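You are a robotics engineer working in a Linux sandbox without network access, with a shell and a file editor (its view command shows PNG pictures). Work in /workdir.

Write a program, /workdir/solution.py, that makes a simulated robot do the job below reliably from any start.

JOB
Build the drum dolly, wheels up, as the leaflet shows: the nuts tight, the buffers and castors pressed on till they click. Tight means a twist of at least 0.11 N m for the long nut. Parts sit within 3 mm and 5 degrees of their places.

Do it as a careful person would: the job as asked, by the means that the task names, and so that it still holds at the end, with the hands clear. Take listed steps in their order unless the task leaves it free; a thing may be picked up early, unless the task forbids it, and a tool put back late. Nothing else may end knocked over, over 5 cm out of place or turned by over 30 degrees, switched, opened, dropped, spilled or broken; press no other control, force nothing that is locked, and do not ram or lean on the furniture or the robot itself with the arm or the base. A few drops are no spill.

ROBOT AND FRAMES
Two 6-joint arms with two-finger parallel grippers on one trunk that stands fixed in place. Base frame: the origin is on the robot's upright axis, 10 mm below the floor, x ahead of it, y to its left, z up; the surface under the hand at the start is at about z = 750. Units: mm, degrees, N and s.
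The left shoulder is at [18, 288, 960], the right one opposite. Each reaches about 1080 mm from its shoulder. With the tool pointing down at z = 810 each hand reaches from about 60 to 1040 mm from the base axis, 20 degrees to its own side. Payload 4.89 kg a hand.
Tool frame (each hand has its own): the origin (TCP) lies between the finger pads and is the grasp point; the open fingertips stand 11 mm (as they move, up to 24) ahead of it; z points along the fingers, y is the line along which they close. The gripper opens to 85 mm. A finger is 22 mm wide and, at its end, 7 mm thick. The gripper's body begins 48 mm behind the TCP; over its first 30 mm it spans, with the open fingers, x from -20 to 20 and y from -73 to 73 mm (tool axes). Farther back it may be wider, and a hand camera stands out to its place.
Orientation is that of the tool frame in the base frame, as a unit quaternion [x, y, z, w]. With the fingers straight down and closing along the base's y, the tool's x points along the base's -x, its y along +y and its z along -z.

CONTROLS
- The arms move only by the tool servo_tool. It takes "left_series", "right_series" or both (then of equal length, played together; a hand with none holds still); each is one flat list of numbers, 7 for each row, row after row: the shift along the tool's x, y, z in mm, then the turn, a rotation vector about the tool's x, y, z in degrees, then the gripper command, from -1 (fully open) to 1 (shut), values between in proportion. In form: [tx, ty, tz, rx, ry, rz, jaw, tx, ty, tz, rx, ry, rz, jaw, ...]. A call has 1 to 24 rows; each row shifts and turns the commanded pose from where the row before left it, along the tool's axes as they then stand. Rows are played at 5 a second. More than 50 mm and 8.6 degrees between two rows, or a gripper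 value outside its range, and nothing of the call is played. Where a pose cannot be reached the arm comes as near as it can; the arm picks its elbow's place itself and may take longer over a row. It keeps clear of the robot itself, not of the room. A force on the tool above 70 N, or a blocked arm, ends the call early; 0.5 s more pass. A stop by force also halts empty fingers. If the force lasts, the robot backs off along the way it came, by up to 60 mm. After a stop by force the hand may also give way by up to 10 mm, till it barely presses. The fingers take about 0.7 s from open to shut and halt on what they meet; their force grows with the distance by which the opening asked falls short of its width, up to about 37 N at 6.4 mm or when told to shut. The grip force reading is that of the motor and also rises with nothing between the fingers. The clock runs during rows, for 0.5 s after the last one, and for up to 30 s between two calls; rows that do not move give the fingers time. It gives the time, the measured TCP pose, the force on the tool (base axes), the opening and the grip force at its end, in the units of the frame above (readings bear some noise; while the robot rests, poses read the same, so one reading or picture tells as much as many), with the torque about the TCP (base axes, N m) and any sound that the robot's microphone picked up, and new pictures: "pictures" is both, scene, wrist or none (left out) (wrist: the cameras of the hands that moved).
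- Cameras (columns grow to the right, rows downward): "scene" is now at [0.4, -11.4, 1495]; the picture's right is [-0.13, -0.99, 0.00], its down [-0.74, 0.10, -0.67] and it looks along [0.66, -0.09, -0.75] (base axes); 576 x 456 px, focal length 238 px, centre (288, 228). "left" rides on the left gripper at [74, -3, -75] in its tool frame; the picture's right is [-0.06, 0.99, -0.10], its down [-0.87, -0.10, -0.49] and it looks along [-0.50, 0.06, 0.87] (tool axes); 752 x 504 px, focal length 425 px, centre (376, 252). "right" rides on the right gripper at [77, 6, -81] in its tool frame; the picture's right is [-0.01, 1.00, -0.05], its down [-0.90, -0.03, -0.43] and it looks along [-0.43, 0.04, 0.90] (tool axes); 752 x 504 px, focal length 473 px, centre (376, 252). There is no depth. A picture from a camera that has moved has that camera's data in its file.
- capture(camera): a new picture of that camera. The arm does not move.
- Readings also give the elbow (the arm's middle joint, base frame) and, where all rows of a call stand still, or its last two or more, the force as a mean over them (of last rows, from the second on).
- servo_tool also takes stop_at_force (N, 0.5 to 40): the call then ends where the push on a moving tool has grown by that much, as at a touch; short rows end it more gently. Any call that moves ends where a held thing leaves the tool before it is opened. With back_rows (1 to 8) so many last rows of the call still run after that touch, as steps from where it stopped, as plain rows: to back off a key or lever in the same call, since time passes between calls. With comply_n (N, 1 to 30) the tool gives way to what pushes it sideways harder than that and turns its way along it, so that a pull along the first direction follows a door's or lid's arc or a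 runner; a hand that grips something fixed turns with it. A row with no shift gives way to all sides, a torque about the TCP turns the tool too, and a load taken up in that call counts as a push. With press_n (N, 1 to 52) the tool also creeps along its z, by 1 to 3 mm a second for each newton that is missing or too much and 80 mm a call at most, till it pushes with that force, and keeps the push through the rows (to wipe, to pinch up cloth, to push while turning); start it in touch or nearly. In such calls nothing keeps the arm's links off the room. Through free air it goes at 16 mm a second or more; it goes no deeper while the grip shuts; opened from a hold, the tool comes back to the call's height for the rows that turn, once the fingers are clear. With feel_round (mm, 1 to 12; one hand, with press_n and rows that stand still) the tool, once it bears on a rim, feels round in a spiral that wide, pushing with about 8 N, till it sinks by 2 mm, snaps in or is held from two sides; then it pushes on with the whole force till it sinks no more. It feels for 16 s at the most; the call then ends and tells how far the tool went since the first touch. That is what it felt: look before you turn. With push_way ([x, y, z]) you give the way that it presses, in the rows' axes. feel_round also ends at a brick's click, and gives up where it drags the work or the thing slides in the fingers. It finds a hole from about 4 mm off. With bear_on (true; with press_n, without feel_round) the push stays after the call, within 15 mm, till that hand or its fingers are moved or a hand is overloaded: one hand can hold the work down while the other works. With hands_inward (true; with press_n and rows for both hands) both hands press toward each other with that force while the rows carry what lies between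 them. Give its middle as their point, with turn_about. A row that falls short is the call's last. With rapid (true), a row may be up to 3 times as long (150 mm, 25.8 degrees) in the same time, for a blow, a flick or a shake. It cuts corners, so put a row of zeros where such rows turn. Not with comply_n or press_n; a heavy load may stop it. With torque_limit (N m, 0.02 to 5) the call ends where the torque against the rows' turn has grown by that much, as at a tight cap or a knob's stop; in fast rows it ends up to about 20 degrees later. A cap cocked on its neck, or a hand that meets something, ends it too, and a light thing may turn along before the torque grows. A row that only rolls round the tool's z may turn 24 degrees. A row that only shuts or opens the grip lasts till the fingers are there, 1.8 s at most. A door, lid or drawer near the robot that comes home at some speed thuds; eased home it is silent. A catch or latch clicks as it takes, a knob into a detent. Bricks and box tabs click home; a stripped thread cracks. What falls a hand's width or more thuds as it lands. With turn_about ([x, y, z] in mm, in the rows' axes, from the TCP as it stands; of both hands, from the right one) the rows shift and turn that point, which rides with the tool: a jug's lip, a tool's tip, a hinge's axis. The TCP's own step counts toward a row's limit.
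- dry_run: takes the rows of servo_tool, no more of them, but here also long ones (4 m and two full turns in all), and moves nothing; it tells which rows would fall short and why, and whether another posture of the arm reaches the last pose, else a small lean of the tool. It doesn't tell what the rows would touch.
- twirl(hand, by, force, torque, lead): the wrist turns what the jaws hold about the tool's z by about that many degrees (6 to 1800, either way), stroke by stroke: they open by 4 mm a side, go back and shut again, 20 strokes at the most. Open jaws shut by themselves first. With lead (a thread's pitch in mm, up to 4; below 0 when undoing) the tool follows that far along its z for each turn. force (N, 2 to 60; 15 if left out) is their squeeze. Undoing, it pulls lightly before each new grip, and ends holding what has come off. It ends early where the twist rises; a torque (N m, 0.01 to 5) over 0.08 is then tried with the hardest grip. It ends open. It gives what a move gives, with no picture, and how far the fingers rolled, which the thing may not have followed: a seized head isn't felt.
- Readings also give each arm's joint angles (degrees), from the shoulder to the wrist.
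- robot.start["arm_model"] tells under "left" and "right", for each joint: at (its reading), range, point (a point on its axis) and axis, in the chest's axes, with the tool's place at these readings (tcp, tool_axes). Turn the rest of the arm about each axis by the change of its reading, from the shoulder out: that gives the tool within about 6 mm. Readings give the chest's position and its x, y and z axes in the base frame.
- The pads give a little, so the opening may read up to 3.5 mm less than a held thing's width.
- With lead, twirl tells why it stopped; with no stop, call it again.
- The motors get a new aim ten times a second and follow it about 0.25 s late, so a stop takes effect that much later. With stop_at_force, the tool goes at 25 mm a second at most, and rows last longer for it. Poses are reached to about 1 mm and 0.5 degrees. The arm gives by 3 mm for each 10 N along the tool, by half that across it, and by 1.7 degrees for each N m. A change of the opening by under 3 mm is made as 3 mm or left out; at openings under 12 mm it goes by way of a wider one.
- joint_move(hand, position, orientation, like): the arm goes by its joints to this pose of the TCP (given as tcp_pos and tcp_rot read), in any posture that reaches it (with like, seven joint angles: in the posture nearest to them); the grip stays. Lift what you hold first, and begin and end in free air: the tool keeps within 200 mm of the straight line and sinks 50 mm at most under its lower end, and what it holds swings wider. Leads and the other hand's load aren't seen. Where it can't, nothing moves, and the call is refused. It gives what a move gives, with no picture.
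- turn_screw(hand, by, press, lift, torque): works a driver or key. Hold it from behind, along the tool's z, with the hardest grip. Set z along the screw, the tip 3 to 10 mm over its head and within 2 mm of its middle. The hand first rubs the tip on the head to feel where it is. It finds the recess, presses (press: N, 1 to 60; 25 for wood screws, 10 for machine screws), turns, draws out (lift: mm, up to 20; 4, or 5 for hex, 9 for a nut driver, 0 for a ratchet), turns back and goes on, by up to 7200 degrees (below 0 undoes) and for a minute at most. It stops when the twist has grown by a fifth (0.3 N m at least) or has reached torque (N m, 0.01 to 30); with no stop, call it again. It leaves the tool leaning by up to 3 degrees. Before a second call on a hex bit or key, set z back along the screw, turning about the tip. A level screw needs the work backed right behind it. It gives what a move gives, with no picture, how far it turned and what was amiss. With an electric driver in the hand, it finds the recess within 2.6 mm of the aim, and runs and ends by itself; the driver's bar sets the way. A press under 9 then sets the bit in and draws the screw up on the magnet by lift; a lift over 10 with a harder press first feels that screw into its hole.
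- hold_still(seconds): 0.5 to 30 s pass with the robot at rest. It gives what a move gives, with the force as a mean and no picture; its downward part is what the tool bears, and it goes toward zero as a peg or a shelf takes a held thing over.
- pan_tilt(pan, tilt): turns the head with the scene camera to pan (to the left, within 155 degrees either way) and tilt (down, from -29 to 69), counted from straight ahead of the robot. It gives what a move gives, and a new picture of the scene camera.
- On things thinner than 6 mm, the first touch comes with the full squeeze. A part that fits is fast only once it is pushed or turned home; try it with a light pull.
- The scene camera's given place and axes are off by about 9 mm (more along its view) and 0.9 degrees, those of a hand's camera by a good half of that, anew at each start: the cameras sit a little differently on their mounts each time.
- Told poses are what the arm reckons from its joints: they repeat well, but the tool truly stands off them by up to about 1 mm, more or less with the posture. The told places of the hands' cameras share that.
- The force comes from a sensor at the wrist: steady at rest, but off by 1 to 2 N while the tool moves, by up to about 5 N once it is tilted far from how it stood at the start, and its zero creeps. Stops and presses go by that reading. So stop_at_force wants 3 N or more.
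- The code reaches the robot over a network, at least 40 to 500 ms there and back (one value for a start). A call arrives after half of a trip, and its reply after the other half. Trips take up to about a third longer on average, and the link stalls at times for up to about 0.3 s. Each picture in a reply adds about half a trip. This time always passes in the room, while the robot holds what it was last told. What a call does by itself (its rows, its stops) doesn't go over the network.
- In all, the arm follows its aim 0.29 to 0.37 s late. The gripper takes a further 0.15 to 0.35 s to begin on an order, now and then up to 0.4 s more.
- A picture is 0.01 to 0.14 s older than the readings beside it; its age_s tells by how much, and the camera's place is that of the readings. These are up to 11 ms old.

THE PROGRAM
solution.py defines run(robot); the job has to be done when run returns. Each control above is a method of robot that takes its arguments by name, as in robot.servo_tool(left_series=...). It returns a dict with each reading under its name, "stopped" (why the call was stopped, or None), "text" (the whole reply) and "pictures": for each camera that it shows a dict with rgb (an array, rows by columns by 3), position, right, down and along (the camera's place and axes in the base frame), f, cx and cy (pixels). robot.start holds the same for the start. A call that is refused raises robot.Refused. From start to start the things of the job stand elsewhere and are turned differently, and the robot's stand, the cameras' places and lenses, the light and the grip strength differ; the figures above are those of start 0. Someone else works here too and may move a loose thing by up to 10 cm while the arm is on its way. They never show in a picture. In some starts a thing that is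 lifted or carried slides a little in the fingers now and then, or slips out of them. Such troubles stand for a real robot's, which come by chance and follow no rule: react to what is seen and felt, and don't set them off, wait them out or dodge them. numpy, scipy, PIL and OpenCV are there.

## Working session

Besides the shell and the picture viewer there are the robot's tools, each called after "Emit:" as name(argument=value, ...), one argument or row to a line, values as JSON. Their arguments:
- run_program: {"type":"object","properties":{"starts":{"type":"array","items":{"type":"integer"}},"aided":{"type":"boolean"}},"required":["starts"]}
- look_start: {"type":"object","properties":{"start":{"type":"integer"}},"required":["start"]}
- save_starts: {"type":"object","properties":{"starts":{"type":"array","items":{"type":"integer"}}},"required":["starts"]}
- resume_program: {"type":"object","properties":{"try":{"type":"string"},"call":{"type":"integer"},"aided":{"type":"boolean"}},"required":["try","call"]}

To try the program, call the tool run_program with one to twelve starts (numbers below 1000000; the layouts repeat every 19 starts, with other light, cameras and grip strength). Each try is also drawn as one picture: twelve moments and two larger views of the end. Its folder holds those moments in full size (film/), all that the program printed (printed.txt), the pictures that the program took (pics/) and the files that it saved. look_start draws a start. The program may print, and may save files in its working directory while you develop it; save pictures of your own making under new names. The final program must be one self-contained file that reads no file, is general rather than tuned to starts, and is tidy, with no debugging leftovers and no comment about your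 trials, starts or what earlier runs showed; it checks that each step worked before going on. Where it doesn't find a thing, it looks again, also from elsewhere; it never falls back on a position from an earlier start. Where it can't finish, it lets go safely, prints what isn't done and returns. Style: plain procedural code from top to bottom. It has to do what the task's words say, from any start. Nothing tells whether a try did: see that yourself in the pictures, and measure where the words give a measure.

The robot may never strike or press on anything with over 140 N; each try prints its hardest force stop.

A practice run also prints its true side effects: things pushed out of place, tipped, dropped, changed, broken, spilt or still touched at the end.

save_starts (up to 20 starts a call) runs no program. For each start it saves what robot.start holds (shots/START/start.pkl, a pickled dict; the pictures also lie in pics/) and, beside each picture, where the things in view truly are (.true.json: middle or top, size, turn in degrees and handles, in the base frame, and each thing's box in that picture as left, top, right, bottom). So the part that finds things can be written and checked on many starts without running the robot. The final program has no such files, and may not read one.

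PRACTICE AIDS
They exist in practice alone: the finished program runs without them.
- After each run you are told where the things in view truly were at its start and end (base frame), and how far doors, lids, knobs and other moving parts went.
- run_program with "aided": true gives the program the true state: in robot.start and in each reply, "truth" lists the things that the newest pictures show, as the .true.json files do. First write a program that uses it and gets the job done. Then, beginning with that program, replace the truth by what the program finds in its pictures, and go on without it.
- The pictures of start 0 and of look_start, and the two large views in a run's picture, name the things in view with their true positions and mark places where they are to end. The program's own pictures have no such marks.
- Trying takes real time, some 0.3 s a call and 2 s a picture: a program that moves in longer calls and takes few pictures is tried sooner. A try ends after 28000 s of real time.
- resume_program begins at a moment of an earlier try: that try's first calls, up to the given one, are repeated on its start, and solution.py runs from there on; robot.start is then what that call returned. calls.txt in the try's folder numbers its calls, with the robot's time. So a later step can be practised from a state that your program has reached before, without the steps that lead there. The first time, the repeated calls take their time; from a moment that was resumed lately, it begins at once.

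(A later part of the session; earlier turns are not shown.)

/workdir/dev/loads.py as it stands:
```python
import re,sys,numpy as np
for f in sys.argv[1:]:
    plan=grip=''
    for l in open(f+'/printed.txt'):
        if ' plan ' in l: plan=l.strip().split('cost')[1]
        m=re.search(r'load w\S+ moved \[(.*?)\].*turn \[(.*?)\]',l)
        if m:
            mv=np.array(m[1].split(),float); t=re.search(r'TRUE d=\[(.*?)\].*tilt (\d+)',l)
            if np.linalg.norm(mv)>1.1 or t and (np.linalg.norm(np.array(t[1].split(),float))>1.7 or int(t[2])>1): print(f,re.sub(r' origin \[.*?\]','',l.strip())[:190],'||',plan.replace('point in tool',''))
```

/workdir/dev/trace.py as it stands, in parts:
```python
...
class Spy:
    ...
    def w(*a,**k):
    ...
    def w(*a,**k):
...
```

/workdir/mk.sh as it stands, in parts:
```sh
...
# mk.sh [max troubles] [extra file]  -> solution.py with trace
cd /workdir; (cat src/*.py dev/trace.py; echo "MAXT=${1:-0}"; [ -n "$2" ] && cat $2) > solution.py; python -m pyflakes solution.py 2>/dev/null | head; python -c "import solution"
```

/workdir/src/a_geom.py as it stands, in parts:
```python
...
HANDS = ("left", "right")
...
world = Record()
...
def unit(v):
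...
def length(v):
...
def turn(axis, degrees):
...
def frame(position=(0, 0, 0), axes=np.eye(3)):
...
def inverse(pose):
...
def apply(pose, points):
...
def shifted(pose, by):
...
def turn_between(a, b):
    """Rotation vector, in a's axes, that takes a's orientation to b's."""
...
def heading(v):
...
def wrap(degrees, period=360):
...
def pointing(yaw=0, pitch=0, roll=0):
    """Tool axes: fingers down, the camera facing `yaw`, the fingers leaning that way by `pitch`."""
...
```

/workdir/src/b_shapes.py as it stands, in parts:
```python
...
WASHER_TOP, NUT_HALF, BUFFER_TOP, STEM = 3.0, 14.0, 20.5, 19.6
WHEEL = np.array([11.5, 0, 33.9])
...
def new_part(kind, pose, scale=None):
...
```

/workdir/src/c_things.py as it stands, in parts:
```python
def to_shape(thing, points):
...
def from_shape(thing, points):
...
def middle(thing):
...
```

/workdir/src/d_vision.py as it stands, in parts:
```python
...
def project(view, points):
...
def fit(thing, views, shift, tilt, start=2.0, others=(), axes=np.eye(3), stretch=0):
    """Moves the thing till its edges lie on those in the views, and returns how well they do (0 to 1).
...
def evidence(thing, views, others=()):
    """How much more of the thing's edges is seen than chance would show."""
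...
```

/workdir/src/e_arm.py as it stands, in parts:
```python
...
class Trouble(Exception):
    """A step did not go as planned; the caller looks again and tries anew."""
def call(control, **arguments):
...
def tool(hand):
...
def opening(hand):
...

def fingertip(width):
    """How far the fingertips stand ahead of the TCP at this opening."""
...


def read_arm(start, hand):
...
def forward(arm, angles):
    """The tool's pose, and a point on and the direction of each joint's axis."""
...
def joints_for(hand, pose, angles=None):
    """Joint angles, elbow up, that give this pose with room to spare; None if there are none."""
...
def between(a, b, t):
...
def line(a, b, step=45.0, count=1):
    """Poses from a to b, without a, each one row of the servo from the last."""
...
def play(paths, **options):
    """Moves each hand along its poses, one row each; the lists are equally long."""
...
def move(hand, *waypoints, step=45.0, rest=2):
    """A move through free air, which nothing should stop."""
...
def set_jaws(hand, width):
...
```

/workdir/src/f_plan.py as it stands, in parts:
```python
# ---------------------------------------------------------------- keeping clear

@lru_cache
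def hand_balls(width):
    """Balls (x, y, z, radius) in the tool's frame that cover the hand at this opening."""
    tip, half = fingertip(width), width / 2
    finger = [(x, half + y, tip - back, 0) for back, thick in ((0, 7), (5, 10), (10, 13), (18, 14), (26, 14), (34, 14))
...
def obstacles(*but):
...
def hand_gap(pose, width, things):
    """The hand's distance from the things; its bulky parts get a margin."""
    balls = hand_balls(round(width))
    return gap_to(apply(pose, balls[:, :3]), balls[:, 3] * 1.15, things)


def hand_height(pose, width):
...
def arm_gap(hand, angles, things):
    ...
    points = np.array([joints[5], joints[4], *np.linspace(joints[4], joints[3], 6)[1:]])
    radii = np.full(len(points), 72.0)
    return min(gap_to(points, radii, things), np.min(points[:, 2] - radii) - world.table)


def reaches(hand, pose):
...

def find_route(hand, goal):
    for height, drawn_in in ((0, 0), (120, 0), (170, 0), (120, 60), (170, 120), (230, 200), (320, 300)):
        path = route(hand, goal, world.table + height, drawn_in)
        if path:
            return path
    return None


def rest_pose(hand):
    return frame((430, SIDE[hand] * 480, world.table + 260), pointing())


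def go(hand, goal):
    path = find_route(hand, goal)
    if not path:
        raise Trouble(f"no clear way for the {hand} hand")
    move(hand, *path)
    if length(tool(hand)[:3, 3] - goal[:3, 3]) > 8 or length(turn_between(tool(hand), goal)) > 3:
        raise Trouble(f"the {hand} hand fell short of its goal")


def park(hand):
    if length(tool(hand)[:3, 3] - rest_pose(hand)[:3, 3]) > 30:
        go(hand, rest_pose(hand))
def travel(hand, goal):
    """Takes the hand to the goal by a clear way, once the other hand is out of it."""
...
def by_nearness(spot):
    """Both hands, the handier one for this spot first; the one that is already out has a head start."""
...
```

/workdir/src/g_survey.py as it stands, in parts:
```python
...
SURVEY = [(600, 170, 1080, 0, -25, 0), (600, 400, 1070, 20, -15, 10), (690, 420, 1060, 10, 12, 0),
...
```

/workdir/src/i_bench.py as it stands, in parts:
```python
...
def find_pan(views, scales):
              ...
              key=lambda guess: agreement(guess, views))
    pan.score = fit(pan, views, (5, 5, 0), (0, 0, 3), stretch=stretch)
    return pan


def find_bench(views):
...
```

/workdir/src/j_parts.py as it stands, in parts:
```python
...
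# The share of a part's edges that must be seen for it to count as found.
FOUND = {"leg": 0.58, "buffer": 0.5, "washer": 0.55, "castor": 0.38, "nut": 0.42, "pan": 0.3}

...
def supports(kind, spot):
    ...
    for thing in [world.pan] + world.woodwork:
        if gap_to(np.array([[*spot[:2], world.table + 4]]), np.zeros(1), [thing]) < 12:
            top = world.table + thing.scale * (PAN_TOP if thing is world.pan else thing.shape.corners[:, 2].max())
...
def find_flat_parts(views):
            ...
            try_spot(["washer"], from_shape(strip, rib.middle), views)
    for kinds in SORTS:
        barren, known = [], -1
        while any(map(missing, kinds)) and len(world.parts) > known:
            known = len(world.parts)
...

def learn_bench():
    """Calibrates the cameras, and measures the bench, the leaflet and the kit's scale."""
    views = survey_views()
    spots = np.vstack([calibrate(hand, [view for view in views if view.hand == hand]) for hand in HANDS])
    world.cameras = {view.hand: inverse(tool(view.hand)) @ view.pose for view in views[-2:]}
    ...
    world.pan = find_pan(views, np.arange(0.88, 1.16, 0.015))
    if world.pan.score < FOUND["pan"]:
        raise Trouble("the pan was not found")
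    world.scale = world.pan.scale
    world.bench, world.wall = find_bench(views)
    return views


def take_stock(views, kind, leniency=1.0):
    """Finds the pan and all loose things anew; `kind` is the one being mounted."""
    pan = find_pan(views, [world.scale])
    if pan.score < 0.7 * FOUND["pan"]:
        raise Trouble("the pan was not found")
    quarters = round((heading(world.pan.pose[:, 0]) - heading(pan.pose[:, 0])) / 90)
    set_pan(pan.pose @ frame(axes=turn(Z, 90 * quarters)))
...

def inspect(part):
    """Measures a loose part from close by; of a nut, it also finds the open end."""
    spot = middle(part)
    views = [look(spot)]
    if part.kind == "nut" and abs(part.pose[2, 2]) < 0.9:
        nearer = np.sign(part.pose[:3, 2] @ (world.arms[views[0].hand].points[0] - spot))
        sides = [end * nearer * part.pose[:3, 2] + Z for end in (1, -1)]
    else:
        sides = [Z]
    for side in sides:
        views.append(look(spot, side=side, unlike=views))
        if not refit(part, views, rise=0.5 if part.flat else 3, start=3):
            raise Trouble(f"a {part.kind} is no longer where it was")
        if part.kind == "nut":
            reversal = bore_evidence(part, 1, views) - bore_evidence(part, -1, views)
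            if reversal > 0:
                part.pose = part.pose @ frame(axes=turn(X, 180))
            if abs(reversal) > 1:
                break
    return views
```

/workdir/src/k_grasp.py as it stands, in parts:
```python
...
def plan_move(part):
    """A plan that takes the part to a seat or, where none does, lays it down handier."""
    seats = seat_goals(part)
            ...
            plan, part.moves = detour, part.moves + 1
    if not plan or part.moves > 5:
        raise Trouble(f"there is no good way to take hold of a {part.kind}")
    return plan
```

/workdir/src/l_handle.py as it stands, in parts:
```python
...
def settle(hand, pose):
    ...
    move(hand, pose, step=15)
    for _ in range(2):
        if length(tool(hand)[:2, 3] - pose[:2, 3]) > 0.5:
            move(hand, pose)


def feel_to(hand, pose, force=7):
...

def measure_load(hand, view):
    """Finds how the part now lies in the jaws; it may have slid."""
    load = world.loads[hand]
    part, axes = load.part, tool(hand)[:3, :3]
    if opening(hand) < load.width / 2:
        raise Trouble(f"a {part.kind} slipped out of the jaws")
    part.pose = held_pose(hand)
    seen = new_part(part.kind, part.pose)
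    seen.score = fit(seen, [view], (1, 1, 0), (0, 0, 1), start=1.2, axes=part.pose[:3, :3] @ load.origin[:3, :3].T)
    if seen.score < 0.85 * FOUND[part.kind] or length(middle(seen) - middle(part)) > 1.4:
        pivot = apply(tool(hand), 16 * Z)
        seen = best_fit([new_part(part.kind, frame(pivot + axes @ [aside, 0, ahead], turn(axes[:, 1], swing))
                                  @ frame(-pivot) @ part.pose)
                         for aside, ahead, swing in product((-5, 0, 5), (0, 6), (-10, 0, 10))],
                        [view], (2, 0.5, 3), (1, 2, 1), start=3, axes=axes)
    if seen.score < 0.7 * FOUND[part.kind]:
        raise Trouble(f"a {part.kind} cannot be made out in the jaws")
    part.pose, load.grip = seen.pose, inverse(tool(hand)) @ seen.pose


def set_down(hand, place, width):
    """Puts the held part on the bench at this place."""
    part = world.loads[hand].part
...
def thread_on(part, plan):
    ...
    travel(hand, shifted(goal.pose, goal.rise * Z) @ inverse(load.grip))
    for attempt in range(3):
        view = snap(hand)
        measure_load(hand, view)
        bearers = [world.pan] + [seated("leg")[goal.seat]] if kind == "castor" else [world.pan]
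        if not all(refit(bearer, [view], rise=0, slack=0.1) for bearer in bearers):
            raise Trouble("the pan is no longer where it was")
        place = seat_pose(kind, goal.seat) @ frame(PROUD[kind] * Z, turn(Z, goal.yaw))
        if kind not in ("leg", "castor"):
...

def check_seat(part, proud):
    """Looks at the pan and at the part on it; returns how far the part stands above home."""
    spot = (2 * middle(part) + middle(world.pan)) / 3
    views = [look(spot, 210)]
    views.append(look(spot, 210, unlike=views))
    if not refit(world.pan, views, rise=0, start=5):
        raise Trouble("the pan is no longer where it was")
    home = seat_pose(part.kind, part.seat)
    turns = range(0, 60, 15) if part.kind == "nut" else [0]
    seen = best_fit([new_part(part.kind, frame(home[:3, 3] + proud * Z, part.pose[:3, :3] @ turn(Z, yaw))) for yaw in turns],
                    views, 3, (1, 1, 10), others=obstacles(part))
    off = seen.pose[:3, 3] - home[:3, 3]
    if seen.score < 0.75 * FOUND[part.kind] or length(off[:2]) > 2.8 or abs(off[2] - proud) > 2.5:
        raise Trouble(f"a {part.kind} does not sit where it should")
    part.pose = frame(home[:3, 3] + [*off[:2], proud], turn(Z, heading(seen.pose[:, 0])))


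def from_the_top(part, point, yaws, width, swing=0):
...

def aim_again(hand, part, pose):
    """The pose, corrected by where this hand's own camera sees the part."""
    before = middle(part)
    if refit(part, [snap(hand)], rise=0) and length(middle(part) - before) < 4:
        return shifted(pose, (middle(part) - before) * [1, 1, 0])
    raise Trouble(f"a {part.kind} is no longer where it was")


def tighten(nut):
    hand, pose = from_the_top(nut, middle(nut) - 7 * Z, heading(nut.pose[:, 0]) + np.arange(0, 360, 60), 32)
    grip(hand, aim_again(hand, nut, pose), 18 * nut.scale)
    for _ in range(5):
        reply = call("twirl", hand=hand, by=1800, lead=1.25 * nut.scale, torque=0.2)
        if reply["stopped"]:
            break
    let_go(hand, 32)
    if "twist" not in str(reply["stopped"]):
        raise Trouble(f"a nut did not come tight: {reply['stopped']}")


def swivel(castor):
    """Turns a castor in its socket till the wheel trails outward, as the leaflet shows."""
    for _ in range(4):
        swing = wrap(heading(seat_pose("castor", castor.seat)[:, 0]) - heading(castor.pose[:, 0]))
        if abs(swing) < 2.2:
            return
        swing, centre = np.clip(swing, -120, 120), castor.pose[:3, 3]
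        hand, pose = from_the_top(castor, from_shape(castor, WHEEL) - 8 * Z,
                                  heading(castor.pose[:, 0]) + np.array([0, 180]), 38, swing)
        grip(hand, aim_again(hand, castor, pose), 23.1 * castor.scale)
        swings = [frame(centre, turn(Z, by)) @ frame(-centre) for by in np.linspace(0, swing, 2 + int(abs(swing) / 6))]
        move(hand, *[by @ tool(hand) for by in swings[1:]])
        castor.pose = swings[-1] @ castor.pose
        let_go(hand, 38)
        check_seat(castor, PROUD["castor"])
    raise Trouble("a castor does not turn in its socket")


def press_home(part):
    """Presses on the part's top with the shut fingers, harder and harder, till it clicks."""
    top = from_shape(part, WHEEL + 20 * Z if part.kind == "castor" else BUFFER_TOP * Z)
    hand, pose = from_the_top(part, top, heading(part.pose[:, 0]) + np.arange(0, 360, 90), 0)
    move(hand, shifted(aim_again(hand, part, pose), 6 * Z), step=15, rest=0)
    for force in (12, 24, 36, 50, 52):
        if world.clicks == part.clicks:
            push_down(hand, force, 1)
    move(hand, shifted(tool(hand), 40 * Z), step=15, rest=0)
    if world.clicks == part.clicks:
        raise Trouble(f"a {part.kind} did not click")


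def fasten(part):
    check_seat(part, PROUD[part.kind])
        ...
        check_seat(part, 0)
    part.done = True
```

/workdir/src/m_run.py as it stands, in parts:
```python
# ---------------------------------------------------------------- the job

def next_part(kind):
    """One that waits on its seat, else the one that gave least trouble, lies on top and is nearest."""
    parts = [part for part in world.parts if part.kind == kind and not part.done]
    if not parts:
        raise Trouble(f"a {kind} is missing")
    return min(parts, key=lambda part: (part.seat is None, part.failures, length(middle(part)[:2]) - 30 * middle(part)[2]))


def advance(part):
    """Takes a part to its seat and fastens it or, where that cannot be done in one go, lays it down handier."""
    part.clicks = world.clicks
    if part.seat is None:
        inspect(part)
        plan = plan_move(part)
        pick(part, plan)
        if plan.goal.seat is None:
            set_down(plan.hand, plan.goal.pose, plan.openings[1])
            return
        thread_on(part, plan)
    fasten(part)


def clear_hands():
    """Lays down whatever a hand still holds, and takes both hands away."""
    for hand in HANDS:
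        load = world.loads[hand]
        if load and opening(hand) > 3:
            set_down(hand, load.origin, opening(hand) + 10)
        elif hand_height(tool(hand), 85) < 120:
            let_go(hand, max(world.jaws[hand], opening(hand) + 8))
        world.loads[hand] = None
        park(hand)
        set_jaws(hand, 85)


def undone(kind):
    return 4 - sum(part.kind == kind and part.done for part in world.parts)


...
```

```bash
cd /workdir && python - <<'E'
import glob,re
for f in sorted(glob.glob('runs/01[5-8]_*/printed.txt')):
    L=open(f).read().split('\n'); kind=None
    for i,l in enumerate(L):
        if ' inspect ' in l: kind=l.split()[3]; ins=l
        if ' plan ' in l and kind=='castor':
            out=[]
            for m in L[i+1:i+14]:
                if 'TROUBLE' in m: out.append(m.split('TROUBLE')[1][:90]); break
                if ' load ' in m: out.append(re.sub(r' origin \[.*?\]','',m.split(' load ')[1])[:200].split('castor')[0]+m.split('TRUE')[-1]); break
                if 'inspect' in m: break
            print(f[5:15],'tilt',ins.split('tilt')[1][:5],l.split(' plan ')[1].replace('point in tool',''),'=>',out)
E
```

```text
018_start1 tilt  24.2 right seat 1 yaw 0 cost 2.1 lean 15 width 23.1 [37.1 37.1]  [ 0. -0. 14.] => ['w23.1 moved [-1.  -0.6  0.3] turn [0.2 0.  0.8] 0.62  ?']
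018_start1 tilt  94.5 left seat 0 yaw 0 cost 18.9 lean 45 width 39.9 [53.9 53.9]  [ 4. -0. 16.] => [' the left hand was stopped: stopped in row 4 (left hand): the held thing left the tool; th']
018_start2 tilt  93.8 right seat 0 yaw 0 cost 11.7 lean 60 width 41.2 [55.2 55.2]  [-4.  -0.  12.8] => ['w41.2 moved [0.3 0.4 0.5] turn [ 0.5  0.  -0.3] 0.68  ?']
018_start2 tilt  78.9 right seat 1 yaw 0 cost 11.5 lean 31 width 41.2 [55.2 55.2]  [-4.  -0.  12.8] => ['w40.9 moved [-0.   0.1 -0. ] turn [-0.1 -0.   0.2] 0.64  d=[0.8 0.8 0.2] dz=[ 0.3 -0.8] yaw 131.0 tilt 1']
018_start2 tilt  94.2 right seat None yaw None cost 9.0 lean 3 width 41.2 [55.2 55.2]  [-4.   0.  12.8] => []
018_start2 tilt  94.5 right seat 2 yaw 0 cost 13.7 lean 45 width 41.2 [55.2 55.2]  [ 4.  -0.  15.8] => ['w41.2 moved [-1.4  0.2  3.2] turn [-0.6  2.6 -0.2] 0.71  d=[-0.8  1.8 -1.9] dz=[-1.8 -2.8] yaw -139.0 tilt 2']
018_start2 tilt  94.7 right seat 3 yaw 60 cost 23.1 lean 38 width 41.2 [55.2 55.2]  [ 4.   0.  18.8] => [' the right hand was stopped: stopped in row 4 (right hand): the held thing left the tool; ']
018_start2 tilt  59.9 right seat 3 yaw 0 cost 6.1 lean 30 width 23.8 [37.8 37.8]  [ 0. -0. 14.] => ['w23.6 moved [0.6 0.4 0.3] turn [ 0.2  0.  -0.3] 0.65  d=[ 0.7 -0.2 -0.5] dz=[-0.5 -0.6] yaw -49.0 tilt 1']
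018_start3 tilt  93.2 right seat 0 yaw 0 cost 12.4 lean 45 width 39.0 [53. 53.]  [-4.  -0.  16.1] => ['w39.2 moved [ 0.1 -0.5  0.1] turn [ 0.2  0.  -0.2] 0.62  d=[-0.2 -0.6 -0.2] dz=[ 0.9 -0.3] yaw 56.0 tilt 3']
018_start3 tilt  94.8 right seat 2 yaw 0 cost 14.0 lean 45 width 39.0 [53. 53.]  [ 4.  -0.  16.1] => ['w39.2 moved [-1.3 -0.4  2.1] turn [ 0.   2.9 -0.2] 0.65  d=[-1.2  0.9 -3.1] dz=[-2. -3.] yaw -124.0 tilt 2']
018_start3 tilt  95.2 right seat 1 yaw 0 cost 17.7 lean 38 width 39.0 [53. 53.]  [ 4.  -0.  19.1] => ['w39.2 moved [-2.3  0.   3.4] turn [-0.6  1.1  0.1] 0.58  d=[-0.3  0.8 -1.3] dz=[-1.2 -1.4] yaw 145.0 tilt 1']
018_start3 tilt  94.1 right seat 3 yaw 0 cost 15.9 lean 60 width 39.0 [53. 53.]  [-4.  -0.  16.1] => ['w39.2 moved [ 0.2 -0.3  0.3] turn [ 0.3  0.  -0.2] 0.67  ?']
018_start4 tilt  93.3 right seat 0 yaw 0 cost 13.1 lean 45 width 39.9 [53.9 53.9]  [-4. -0. 16.] => ['w40.0 moved [ 0.4 -0.4  0.4] turn [-0.2 -0.   0.2] 0.62  d=[-0.  -0.6 -0.7] dz=[-0.4 -0.9] yaw 30.0 tilt 1']
018_start4 tilt  94.2 right seat 1 yaw 0 cost 13.5 lean 45 width 39.9 [53.9 53.9]  [-4. -0. 16.] => [' the right hand was stopped: stopped in row 2 (right hand): the held thing left the tool; ']
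018_start4 tilt  59.3 right seat 3 yaw 0 cost 5.5 lean 30 width 23.0 [37. 37.]  [-0. -0. 14.] => ['w22.9 moved [-0.1 -0.4 -0. ] turn [-0.   0.   0.1] 0.58  ?']
018_start4 tilt  95.4 right seat None yaw None cost 21.2 lean 15 width 10.0 [19. 24.]  [ 4. -0. 18.] => []
018_start4 tilt  94.6 right seat 2 yaw 0 cost 14.7 lean 45 width 39.9 [53.9 53.9]  [ 8.  0. 13.] => ['w39.5 moved [-1.5 -0.7  2.1] turn [-0.6  3.1  0.6] 0.62  d=[ 0.3  1.2 -4. ] dz=[-0.8 -7.1] yaw -150.0 tilt 8']
018_start6 tilt  93.6 left seat 0 yaw 0 cost 18.8 lean 45 width 42.2 [56.2 56.2]  [ 4.  -0.  15.7] => ['w42.1 moved [-1.4  0.1  2. ] turn [-0.2  1.4 -0.5] 0.69  d=[ 0.8 -0.6 -3.3] dz=[-2.1 -4.4] yaw 54.0 tilt 2']
018_start6 tilt  94.0 right seat 0 yaw 0 cost 16.4 lean 38 width 42.2 [56.2 56.2]  [-8.  -0.  17.2] => ['w42.5 moved [-0.1 -0.4 -0.1] turn [-0.2  0.   0.3] 0.66  d=[-1.  -0.  -0.5] dz=[-0.3 -0.7] yaw 57.0 tilt 1']
018_start6 tilt  93.0 right seat 1 yaw 0 cost 13.9 lean 45 width 42.2 [56.2 56.2]  [-4.  -0.  15.7] => ['w42.1 moved [ 0.2 -0.2  0.2] turn [-0.2  0.   0.2] 0.64  ?']
018_start6 tilt  93.2 right seat None yaw None cost 20.3 lean 15 width 42.2 [47.2 47.2]  [ 8.   0.  18.7] => [" the fingers met something on the way in last fit 0.57 ['advance', 'pick', 'grip']"]
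018_start6 tilt  93.8 left seat 3 yaw 30 cost 23.9 lean 45 width 42.2 [56.2 56.2]  [ 4.   0.  15.7] => ['w42.1 moved [-2.3  0.1  2.9] turn [ 0.1  1.4 -0.4] 0.71  d=[ 0.5 -1.1 -3.7] dz=[-2.6 -4.7] yaw -6.0 tilt 3']
018_start7 tilt  94.0 right seat 2 yaw 0 cost 17.7 lean 38 width 40.6 [49.6 49.6]  [ 4.   0.  15.9] => ['w40.8 moved [-3.4 -0.5  3.9] turn [-2.3  4.   1.2] 0.72  d=[-0.2  0.5 -2.5] dz=[ 1.1 -5. ] yaw -130.0 tilt 8']
```

```bash
cd /workdir && cp -r src src_018 && python - <<'E'
import re
def sub(f,a,b):
    s=open(f).read(); assert s.count(a)==1,(f,a,s.count(a)); open(f,'w').write(s.replace(a,b))
def func(f,name,new):
    s=open(f).read(); m=re.search(r'^def '+name+r'\(.*?(?=^\S|\Z)',s[:],re.S|re.M)
    m=re.search(r'^def '+name+r'\(.*?\n\n\n',s,re.S|re.M); assert m,(f,name)
    open(f,'w').write(s[:m.start()]+(new.strip('\n')+'\n\n\n' if new else '')+s[m.end():])
open('dev/ed.py','w').write('''import re
def sub(f,a,b):
    s=open(f).read(); assert s.count(a)==1,(f,a,s.count(a)); open(f,'w').write(s.replace(a,b))
def func(f,name,new):
    s=open(f).read()
    m=re.search(r'^def '+name+r'\\(.*?\\n\\n\\n',s,re.S|re.M); assert m,(f,name)
    open(f,'w').write(s[:m.start()]+(new.strip('\\n')+'\\n\\n\\n' if new else '')+s[m.end():])
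''')
F='src/f_plan.py'
func(F,'route','''
def load_points(hand, pose):
    load = world.loads[hand]
    return apply(pose @ load.grip, load.part.shape.edges[::3, :3] * world.scale)


def room_for(hand, pose):
    """How far the hand at this pose, and what it holds, are from the bench and the things on it."""
    load, width = world.loads[hand], max(opening(hand), world.jaws[hand])
    things = obstacles(load.part if load else None)
    gap = min(hand_gap(pose, width, things), hand_height(pose, width))
    if load:
        points = load_points(hand, pose)
        gap = min(gap, gap_to(points, things), points[:, 2].min() - world.table)
    return gap


def crossing(hand, start, end, final, step):
    """Poses on the line between two others; the hand turns as it would while its joints go to `final`."""
    angles = joint_angles(hand)
    count = int(np.ceil(max(length(end[:3, 3] - start[:3, 3]) / step, np.abs(final - angles).max() / min(7, step / 4), 1)))
    return [frame(between(start, end, t)[:3, 3], forward(world.arms[hand], angles + t * (final - angles))[0][:3, :3])
            for t in np.arange(1, count) / count]


def high_route(hand, goal, final, height, drawn_in):
    """Up, across at this height over the bench and down, the upper corners drawn toward the shoulder."""
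    corners = []
    for pose in (tool(hand), goal):
        outward = (pose[:3, 3] - world.arms[hand].points[0]) * [1, 1, 0]
        back = np.clip(length(outward) - 600, 0, drawn_in)
        corners.append(shifted(pose, max(0, world.table + height - pose[2, 3]) * Z - back * unit(outward)))
    return [corners[0], *crossing(hand, *corners, final, 44), corners[1], goal]


def low_route(hand, goal, final):
    """For a load: away from the bench's edge, then slowly across, no higher than the things in the way demand."""
    start, corners = tool(hand), world.bench.shape.corners[:, :2]
    local = to_shape(world.bench, start[:3, 3])
    local[:2] = np.clip(local[:2], corners.min(0) + 100, corners.max(0) - 100)
    inland = frame(from_shape(world.bench, local), start[:3, :3])
    poses, heights = [start, *line(start, inland, 20), *crossing(hand, inland, goal, final, 20), goal], []
    for pose in poses:
        pose = shifted(pose, (world.table + 30 - load_points(hand, pose)[:, 2].min()) * Z)
        while room_for(hand, pose) < 17 and pose[2, 3] < world.table + 300:
            pose = shifted(pose, 8 * Z)
        heights.append(pose[2, 3])
    heights[0], heights[-1] = max(heights[0], start[2, 3]), max(heights[-1], goal[2, 3])
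    apart = abs(np.arange(len(poses)) - np.arange(len(poses))[:, None])
    heights = np.max(heights - 15 * np.maximum(apart - 1, 0), 1)
    poses = [shifted(pose, (height - pose[2, 3]) * Z) for pose, height in zip(poses, heights)]
    return [*line(start, poses[0], 15), *poses[1:], *line(poses[-1], goal, 15)]


def clear_path(hand, waypoints):
    """The way through the waypoints, row by row; None if the arm cannot follow it or comes too near to something."""
    path = [tool(hand)]
    for pose in waypoints:
        if not np.allclose(pose, path[-1]):
            path += line(path[-1], pose)
    angles, ends = joint_angles(hand), [(pose[:2, 3], room_for(hand, pose)) for pose in (path[0], path[-1])]
    for before, pose in zip(path, path[1:]):
        angles = joints_for(hand, pose, angles)
        if angles is None or arm_gap(hand, angles, obstacles()) < -8:
            return None
        for probe in (between(before, pose, 0.5), pose):
            if room_for(hand, probe) < min(15, *(gap - 2 + 0.1 * length(probe[:2, 3] - at) for at, gap in ends)):
                return None
    return path[1:] or path
''')
func(F,'find_route','''
def find_route(hand, goal):
    final = joints_for(hand, goal)
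    if final is None:
        return None
    path = world.loads[hand] and clear_path(hand, low_route(hand, goal, final))
    for height, drawn_in in ((0, 0), (120, 0), (170, 0), (120, 60), (170, 120), (230, 200), (320, 300)):
        path = path or clear_path(hand, high_route(hand, goal, final, height, drawn_in))
    return path
''')
func(F,'go','''
def go(hand, goal):
    path = find_route(hand, goal)
    if not path:
        raise Trouble(f"there is no clear way for the {hand} hand")
    for waypoints in (path, [goal]):
        move(hand, *waypoints)
        if length(tool(hand)[:3, 3] - goal[:3, 3]) < 5 and length(turn_between(tool(hand), goal)) < 2:
            return
    raise Trouble(f"the {hand} hand fell short of its goal")
''')
func(F,'gap_to','''
def gap_to(points, things, radii=0.0):
    """The smallest distance from the points, or balls round them, to the things; it errs low, and is 50 at most."""
    points = np.atleast_2d(points)
    gap, radii = 50.0, np.broadcast_to(radii, len(points))
    for thing in things:
        local = to_shape(thing, points)
        for body in [thing.shape, *thing.shape.solids]:
            near = (np.linalg.norm(local - body.middle, axis=1) - body.radius) * thing.scale - radii < gap
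            if body is thing.shape:
                if not near.any():
                    break
            elif near.any():
                heights = (local[near] @ body.planes[:, :3].T + body.planes[:, 3]).max(1)
                gap = min(gap, np.min(heights * thing.scale - radii[near]))
    return gap
''')
sub(F,"gap_to(apply(pose, balls[:, :3]), balls[:, 3] * 1.15, things)","gap_to(apply(pose, balls[:, :3]), things, balls[:, 3] * 1.15)")
sub(F,'''    radii = np.full(len(points), 72.0)
    return min(gap_to(points, radii, things), np.min(points[:, 2] - radii) - world.table)''','''    return min(gap_to(points, things, ARM_RADIUS), points[:, 2].min() - ARM_RADIUS - world.table)''')
sub(F,'''keeping clear

''','''keeping clear

ARM_RADIUS = 72.0


''')
sub('src/e_arm.py','''def fingertip(width):''','''def joint_angles(hand):
    return np.array(world.reading[hand + "_joint angles"])


def fingertip(width):''')
import glob
for f in glob.glob('src/*.py'):
    s=open(f).read()
    s=re.sub(r'gap_to\(([\w()]+)\[None\], np.zeros\(1\), ',r'gap_to(\1, ',s)
    s=s.replace("gap_to(np.array([[*spot[:2], world.table + 4]]), np.zeros(1), [thing])","gap_to([*spot[:2], world.table + 4], [thing])")
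    open(f,'w').write(s)
E
grep -n "gap_to" src/*.py; grep -h "refit.* pan " runs/018_*/printed.txt | sort -k5 -n | head -14 | cut -c1-160
```

```text
src/f_plan.py:19:def gap_to(points, things, radii=0.0):
src/f_plan.py:44:    return gap_to(apply(pose, balls[:, :3]), things, balls[:, 3] * 1.15)
src/f_plan.py:55:    return min(gap_to(points, things, ARM_RADIUS), points[:, 2].min() - ARM_RADIUS - world.table)
src/f_plan.py:75:        gap = min(gap, gap_to(points, things), points[:, 2].min() - world.table)
src/g_survey.py:82:    blinds = [thing for thing in obstacles() if gap_to(target, [thing]) > 6]
src/j_parts.py:57:        if gap_to([*spot[:2], world.table + 4], [thing]) < 12:
src/j_parts.py:87:        if (part.score > FOUND[kind] * leniency and gap_to(middle(part), obstacles()) > -1
src/j_parts.py:122:                if fresh and gap_to(spot, world.parts[known:]) > 40:
src/j_parts.py:148:    probes = [probe for probe in probes if gap_to(probe, [world.leaflet]) > 15]
#611 t1240    refit False 0.18 pan [651.2 -50.7 770.4] yaw -15.0 tilt 0.0 TRUE d=[4.2 5.3 0.4] dz=[-0.5  0.4] yaw -104.0 tilt 0
#604 t1209    refit True 0.29 pan [651.2 -50.7 770.4] yaw -15.0 tilt 0.0 TRUE d=[2.2 2.3 0.4] dz=[-0.5  0.4] yaw -105.0 tilt 0
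#434 t818    refit True 0.35 pan [643.2  73.5 772.2] yaw -4.4 tilt 0.0 TRUE d=[ 1.2  0.5 -0.8] dz=[-0.7 -0.9] yaw -94.0 tilt 0
#510 t962    refit True 0.46 pan [642.2  73.4 772.2] yaw -4.1 tilt 0.0 TRUE d=[ 0.2  0.4 -0.8] dz=[-0.7 -0.9] yaw -94.0 tilt 0
#283 t538    refit True 0.47 pan [720.6 -35.6 773.1] yaw 9.0 tilt 0.0 TRUE d=[-0.4 -0.6  0.1] dz=[ 0.4 -0.3] yaw -81.0 tilt 0
#466 t916    refit True 0.47 pan [720.4 -35.6 773.1] yaw 9.1 tilt 0.0 TRUE d=[-0.6 -0.6  0.1] dz=[ 0.4 -0.3] yaw -81.0 tilt 0
#360 t683    refit True 0.48 pan [642.2  72.8 772.2] yaw -4.2 tilt 0.0 TRUE d=[ 0.2 -0.2 -0.8] dz=[-0.7 -0.9] yaw -94.0 tilt 0
#431 t890    refit True 0.48 pan [636.5 -21.3 768.4] yaw -2.5 tilt 0.0 TRUE d=[ 0.5 -0.3 -0.6] dz=[-0.6 -0.6] yaw -92.0 tilt 0
#443 t857    refit True 0.48 pan [651.7 -50.  770.4] yaw -15.0 tilt 0.0 TRUE d=[-0.3  0.   0.4] dz=[-0.5  0.4] yaw -105.0 tilt 0
#501 t981    refit True 0.49 pan [720.6 -35.6 773.1] yaw 9.3 tilt 0.0 TRUE d=[-0.4 -0.6  0.1] dz=[ 0.4 -0.3] yaw -81.0 tilt 0
#347 t719    refit True 0.50 pan [653.  -49.7 769.7] yaw 10.9 tilt 0.0 TRUE d=[ 0.  -0.7 -0.3] dz=[-0.6 -0.1] yaw -79.0 tilt 0
#100 t231    refit True 0.51 pan [654.  -49.7 769.7] yaw 11.2 tilt 0.0 TRUE d=[ 2.  -0.7 -0.3] dz=[-0.6 -0.1] yaw -79.0 tilt 0
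#268 t536    refit True 0.51 pan [651.5 -50.2 770.4] yaw -15.0 tilt 0.0 TRUE d=[-0.5 -0.2  0.4] dz=[-0.5  0.4] yaw -105.0 tilt 0
#293 t552    refit True 0.51 pan [720.8 -35.6 773.1] yaw 9.0 tilt 0.0 TRUE d=[-0.2 -0.6  0.1] dz=[ 0.4 -0.3] yaw -81.0 tilt 0
```

```bash
cd /workdir && cat > /tmp/e1.py <<'E'
import sys; sys.path.insert(0,'dev')
from ed import *
F='src/j_parts.py'
sub(F,'"pan": 0.3}','"pan": 0.5}')
func(F,'refit','''
def refit(thing, views):
    """Updates a resting thing's pose from the views; False if they don't show it there.

    A single view tells neither its height nor its tilt, and little along the line of sight.
    """
    shift, tilt = np.array([5.0, 5, 0]), np.array([0, 0, min(8, 300 / thing.shape.radius)])
    if len(views) == 1:
        shift, tilt = shift / 15, tilt / 15
    elif thing.kind in ORDER and thing.seat is None:
        shift[2], tilt[:2] = (0.5, 5 * (thing.kind == "castor")) if thing.flat else (3, 5)
    near, far = (best_fit([new_part(thing.kind, thing.pose, thing.scale)], views, shift, tilt, start=start,
                          others=obstacles(thing)) for start in (1.5, 4.5))
    seen = far if far.score > near.score + 0.03 else near
    if seen.score < 0.7 * FOUND.get(thing.kind, 0.5):
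        return False
    if thing is world.pan:
        set_pan(seen.pose)
    thing.pose = seen.pose
    return True


def refit_seat(kind, seat, views):
    """Updates the pan and, where a part of this kind bears on it, the leg at this seat."""
    if not refit(world.pan, views):
        raise Trouble("the pan is no longer where it was")
    if kind in ("nut", "castor"):
        refit(seated("leg")[seat], views)
''')
func(F,'inspect','''
def inspect(part):
    """Measures a loose part and its neighbours from close by; of a nut, it also finds the open end."""
    spot = middle(part)
    views, sides = [look(spot)], [Z]
    if part.kind == "nut" and abs(part.pose[2, 2]) < 0.9:
        nearer = np.sign(part.pose[:3, 2] @ (world.arms[views[0].hand].points[0] - spot))
        sides = [end * nearer * part.pose[:3, 2] + Z for end in (1, -1)]
    for side in sides:
        views.append(look(spot, side=side, unlike=views))
        if not refit(part, views):
            raise Trouble(f"a {part.kind} is no longer where it was")
        if part.kind == "nut":
            reversal = bore_evidence(part, 1, views) - bore_evidence(part, -1, views)
            if reversal > part.failures * world.dice.normal():
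                part.pose = part.pose @ frame(axes=turn(X, 180))
            if abs(reversal) > 1 and not part.failures:
                break
    for thing in [world.pan, *world.woodwork, *world.parts]:
        if thing is not part and thing.seat is None and gap_to(from_shape(part, part.shape.corners), [thing]) < 25:
            refit(thing, views)
''')
sub(F,'''    if world.pan.score < FOUND["pan"]:
        raise Trouble("the pan was not found")
''','')
sub(F,'''    if pan.score < 0.7 * FOUND["pan"]:
        raise Trouble("the pan was not found")
''','')
sub('src/i_bench.py','''    pan.score = fit(pan, views, (5, 5, 0), (0, 0, 3), stretch=stretch)
    return pan''','''    pan.score = fit(pan, views, (5, 5, 0), (0, 0, 3), stretch=stretch)
    if pan.score < 0.55 * FOUND["pan"]:
        raise Trouble("the pan was not found")
    return pan''')
sub(F,'''def learn_bench():
    """Calibrates the cameras, and measures the bench, the leaflet and the kit's scale."""
    views = survey_views()
''','''def learn_bench(views):
    """Calibrates the cameras, and measures the bench, the leaflet and the kit's scale."""
''')
sub(F,'''    world.bench, world.wall = find_bench(views)
    return views
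''','''    world.bench, world.wall = find_bench(views)
''')
sub(F,'def take_stock(views, kind, leniency=1.0):','def take_stock(views, kind, leniency):')
sub(F,'''    for kinds in SORTS:
        hunt(kinds, views, leniency)
''','''    for kinds in SORTS:
        hunt(kinds, views, leniency if kind in kinds else 1.0)
''')

F='src/g_survey.py'
func(F,'survey_views','''
def survey_views(afresh):
    """Pictures from all stations; with `afresh`, from somewhat beside them."""
    views = []
    for station in SURVEY:
        station = station + afresh * world.dice.uniform([-20, 0, 0, -6, -4, -4], [20, 30, 20, 6, 4, 4])
        goals = {hand: survey_pose(hand, *station) for hand in HANDS}
        count = max(len(line(tool(hand), goal)) for hand, goal in goals.items())
        if play({hand: line(tool(hand), goal, count=count) + [goal] * 3 for hand, goal in goals.items()})["stopped"]:
            raise Trouble("a hand was stopped while looking round")
        views += [snap(hand) for hand in HANDS]
    return views
''')

F='src/k_grasp.py'
sub(F,'''    """A plan that takes the part to a seat or, where none does, lays it down handier."""''','''    """A plan that takes the part to a seat or, where none does, lays it down handier; None if there is neither."""''')
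sub(F,'''    if not plan or part.moves > 5:
        raise Trouble(f"there is no good way to take hold of a {part.kind}")
    return plan
''','''    return plan if part.moves <= 5 else None


def plan_nudge(part):
    """(hand, tool pose, shift) with which the shut fingers push the part toward open bench; None if they cannot."""
    points, things = from_shape(part, part.shape.edges[:, :3]), obstacles(part)
    fixed = [thing for thing in things if thing.kind not in ORDER or thing.seat is not None]
    tip, options = np.r_[middle(part)[:2], points[:, 2].min() + np.ptp(points[:, 2]) / 3], []
    for way in spokes(15, 360):
        gaps = [gap_to(points + by * way + 2 * Z, fixed) for by in (0, 10, 20, 30)]
        edge = inside_bench((tip + 30 * way)[:2])
        if min(gaps) > min(gaps[0], 0) - 1 and edge > min(60, inside_bench(tip[:2])):
            options += [(5 * world.dice.random() - min(gaps[-1], 25) + abs(yaw) / 45 + abs(pitch) / 10, way, pointing(yaw, pitch))
                        for yaw in wrap(heading(way) + np.arange(0, 360, 90)) for pitch in (0, 25, -25)]
    for _, way, axes in sorted(options, key=lambda option: option[0]):
        pose = frame(tip - fingertip(0) * axes[:, 2] + 11 * abs(axes[2, 0]) * Z, axes)
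        while min(hand_gap(shifted(pose, by * Z), 0, [part]) for by in (0, 10, 20)) < 2.5:
            pose = shifted(pose, -2 * way)
        poses = [shifted(pose, by) for by in (40 * Z, 15 * Z, 0, 16 * way, 32 * way)]
        if all(hand_gap(p, 0, things) > 1.5 for p in poses):
            for hand in by_nearness(tip):
                if all(reaches(hand, p) for p in poses):
                    return hand, pose, 32 * way
    return None
''')

F='src/l_handle.py'
func(F,'pick','''
def aim_again(hand, part, pose):
    """The tool pose, corrected by where this hand's own camera sees the part."""
    before = part.pose
    seen = refit(part, [snap(hand)]) or part.kind == "nut"
    change = part.pose @ inverse(before)
    if not seen or length(apply(change, middle(part)) - middle(part)) > 4:
        raise Trouble(f"a {part.kind} is no longer where it was")
    return change @ pose


def pick(part, plan):
    hand, pose = plan.hand, part.pose @ inverse(plan.grip)
    world.jaws[hand] = plan.openings[0]
    travel(hand, clear_of(pose, 40))
    pose = aim_again(hand, part, pose)
    move(hand, clear_of(pose, 28), step=15, rest=0)
    grip(hand, pose, plan.width)
    held = inverse(tool(hand)) @ part.pose
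    world.loads[hand] = Record(part=part, grip=shifted(held, -apply(held, plan.point * part.scale)[1] * Y),
                               width=opening(hand), origin=part.pose)
    if feel_to(hand, shifted(tool(hand), 15 * Z), force=9) > 3:
        world.loads[hand] = None
        raise Trouble(f"a {part.kind} did not come up with the jaws")


def nudge(part):
    """Pushes a part that cannot be grasped where it lies a little way along."""
    plan = plan_nudge(part)
    if plan:
        hand, pose, shift = plan
        world.jaws[hand] = 0
        travel(hand, shifted(pose, 40 * Z))
        if feel_to(hand, pose, force=5) < 3:
            feel_to(hand, shifted(pose, shift), force=5)
        move(hand, shifted(tool(hand), -shift / 8), shifted(tool(hand), 45 * Z - shift / 8), step=15)
''')
func(F,'measure_load','''
def measure_load(hand, view):
    """Finds how the part now lies in the jaws; it counts as slid only where the picture plainly shows it elsewhere."""
    load = world.loads[hand]
    part, axes, pivot = load.part, tool(hand)[:3, :3], apply(tool(hand), 16 * Z)
    if opening(hand) < load.width / 2:
        raise Trouble(f"a {part.kind} slipped out of the jaws")
    part.pose = held_pose(hand)
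    seen = best_fit([new_part(part.kind, part.pose)], [view], (0.2, 0.2, 0), (0, 0, 0.5), start=1.2,
                    axes=part.pose[:3, :3] @ load.origin[:3, :3].T)
    slid = best_fit([new_part(part.kind, frame(pivot + axes @ [aside, 0, ahead], turn(axes[:, 1], swing))
                              @ frame(-pivot) @ seen.pose)
                     for aside, ahead, swing in product((-5, 0, 5), (0, 6), (-10, 0, 10))],
                    [view], (2, 0.2, 3), (0.3, 2, 0.3), start=3, axes=axes)
    (here, depth), (there, _) = (project(view, from_shape(guess, part.shape.corners)) for guess in (seen, slid))
    apart = np.mean(np.linalg.norm(here - there, axis=1) * depth) / view.f
    if apart > 1.0 and slid.score > seen.score + 0.1 and evidence(slid, [view]) > evidence(seen, [view]):
        seen = slid
    if seen.score < 0.7 * FOUND[part.kind] and part.kind != "nut":
        raise Trouble(f"a {part.kind} cannot be made out in the jaws")
    part.pose, load.grip = seen.pose, inverse(tool(hand)) @ seen.pose
''')
sub(F,'''    for attempt in range(3):
        view = snap(hand)
        measure_load(hand, view)
        bearers = [world.pan] + [seated("leg")[goal.seat]] if kind == "castor" else [world.pan]
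        if not all(refit(bearer, [view], rise=0, slack=0.1) for bearer in bearers):
            raise Trouble("the pan is no longer where it was")
''','''    for _ in range(2):
        view = snap(hand)
        measure_load(hand, view)
        refit_seat(kind, goal.seat, [view])
''')
func(F,'check_seat','''
def check_seat(part, proud):
    """Looks whether the part stands on its seat, `proud` above home at the most, and updates its pose."""
    spot = (2 * middle(part) + middle(world.pan)) / 3
    views = [look(spot, 210)]
    views.append(look(spot, 210, unlike=views))
    refit_seat(part.kind, part.seat, views)
    home = seat_pose(part.kind, part.seat)
    turns = range(0, 60, 15) if part.kind == "nut" else [0]
    seen = best_fit([new_part(part.kind, frame(home[:3, 3] + height * Z, part.pose[:3, :3] @ turn(Z, yaw)))
                     for yaw in turns for height in np.arange(proud, -0.5, -3.6)],
                    views, 3, (1, 1, 10), others=obstacles(part))
    off = seen.pose[:3, 3] - home[:3, 3]
    if seen.score < 0.75 * FOUND[part.kind] or length(off[:2]) > 2.8 or not -2.5 < off[2] < proud + 2.5:
        raise Trouble(f"a {part.kind} does not sit where it should")
    part.pose = frame(home[:3, 3] + [*off[:2], np.clip(off[2], 0, proud)], turn(Z, heading(seen.pose[:, 0])))
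''')
s=open(F).read(); i=s.rindex('def aim_again'); j=s.index('def tighten'); open(F,'w').write(s[:i]+s[j:])
func(F,'press_home','''
def press_home(part):
    """Presses on the part's top with the shut fingers, harder and harder, till it clicks."""
    top = from_shape(part, WHEEL + 20 * Z if part.kind == "castor" else BUFFER_TOP * Z)
    hand, pose = from_the_top(part, top, heading(part.pose[:, 0]) + np.arange(0, 360, 90), 0)
    move(hand, shifted(aim_again(hand, part, pose), 6 * Z), step=15, rest=0)
    heard = world.clicks
    for force in (12, 24, 36, 46, 52, 52):
        if world.clicks == heard:
            push_down(hand, force, 1)
    move(hand, shifted(tool(hand), 40 * Z), step=15, rest=0)
    if not world.clicks:
        raise Trouble(f"a {part.kind} did not click")
''')
sub(F,'''    part.done = True
''','''    part.done, world.clicks = True, 0
''')
open('src/m_run.py','w').write('''# ---------------------------------------------------------------- the job

# After so many setbacks in a row, with no part mounted between them, the program gives up.
PATIENCE = 10


def undone(kind):
    return 4 - sum(part.kind == kind and part.done for part in world.parts)


def next_part(kind):
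    """One that waits on its seat, else the one that gave least trouble, lies on top and is nearest."""
    parts = [part for part in world.parts if part.kind == kind and not part.done]
    if not parts:
        raise Trouble(f"a {kind} is nowhere to be seen")
    return min(parts, key=lambda part: (part.seat is None, part.failures, length(middle(part)[:2]) - 30 * middle(part)[2]))


def advance(part):
    """Takes a part to its seat and fastens it or, where that cannot be done in one go, brings it a step nearer."""
    if part.seat is None:
        inspect(part)
        if part.failures % 3 == 2:
            nudge(part)
            raise Trouble(f"a {part.kind} could not be taken from where it lay")
        plan = plan_move(part)
        if not plan:
            part.failures += 1
            return
        pick(part, plan)
        if plan.goal.seat is None:
            set_down(plan.hand, plan.goal.pose, plan.openings[1])
            return
        thread_on(part, plan)
    fasten(part)


def put_back(hand):
    """Lays what the hand holds where it came from or, failing that, right under the hand."""
    load = world.loads[hand]
    try:
        set_down(hand, load.origin, opening(hand) + 10)
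    except Trouble:
        if world.loads[hand]:
            feel_to(hand, shifted(tool(hand), -hand_height(tool(hand), opening(hand)) * Z), force=4)
            let_go(hand, opening(hand) + 10)


def clear_hands():
    """Lays down whatever a hand still holds, and takes both hands away, the one that is out first."""
    for hand in sorted(HANDS, key=lambda hand: -length(tool(hand)[:3, 3] - rest_pose(hand)[:3, 3])):
        set_jaws(hand, world.jaws[hand])
        if world.loads[hand] and opening(hand) > 3:
            put_back(hand)
        elif hand_height(tool(hand), 85) < 120:
            let_go(hand, max(world.jaws[hand], opening(hand) + 8))
        world.loads[hand] = None
        try:
            park(hand)
        except Trouble:
            inward = unit((world.arms[hand].points[0] - tool(hand)[:3, 3]) * [1, 1, 0])
            move(hand, shifted(tool(hand), 50 * Z), shifted(tool(hand), 180 * Z + 120 * inward), step=20)
            call("joint_move", hand=hand, position=rest_pose(hand)[:3, 3].tolist(), orientation=[0, 1, 0, 0],
                 like=joints_for(hand, rest_pose(hand)).tolist())
        set_jaws(hand, 85)


def look_round(kind, setbacks):
    """Finds everything anew: after a setback from other spots, after several with less strict eyes."""
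    if world.bench:
        clear_hands()
    views = survey_views(afresh=setbacks > 0)
    if not any(part.done for part in world.parts):
        learn_bench(views)
    take_stock(views, kind, leniency=max(0.8, 1 - 0.05 * max(0, setbacks - 1)))


def mount_one(kind):
    """Works till one more part of the kind is fast on the pan; False if that does not succeed."""
    left, setbacks = undone(kind), 0
    while undone(kind) == left and setbacks < PATIENCE:
        part = None
        try:
            if world.unsure:
                look_round(kind, setbacks)
                world.unsure = False
            part = next_part(kind)
            advance(part)
        except (Trouble, ValueError, IndexError) as trouble:  # the latter two: pictures that show nothing to fit
            print(f"Setback: {trouble}")
            world.unsure, setbacks = True, setbacks + 1
            if part:
                part.failures += 1
    return undone(kind) < left


def run(robot):
    world.robot, world.reading, world.clicks, world.dice = robot, robot.start, 0, np.random.default_rng(0)
    world.arms = {hand: read_arm(robot.start, hand) for hand in HANDS}
    world.jaws, world.loads = dict.fromkeys(HANDS, 85), dict.fromkeys(HANDS)
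    world.mounts, world.parts, world.woodwork = dict.fromkeys(HANDS, np.eye(4)), [], []
    world.bench, world.unsure = None, True
    for kind in ORDER:
        while undone(kind) and mount_one(kind):
            print(f"A {kind} is on.")
        if undone(kind):
            break
    try:
        if world.bench:
            clear_hands()
    except Trouble as trouble:
        print(f"The hands could not be taken away: {trouble}")
    left = [f"{undone(kind)} of the {kind}s" for kind in ORDER if undone(kind)]
    print(f"Not done: {', '.join(left)}." if left else "The dolly is built.")
''')
E
python /tmp/e1.py && grep -n "tighten\|twirl" runs/016_start0/printed.txt | head -20; grep -n -A32 "inspect nut" runs/016_start0/printed.txt | cut -c1-250 | head -70
```

```text
grep: runs/016_start0/printed.txt: No such file or directory
grep: runs/016_start0/printed.txt: No such file or directory
```

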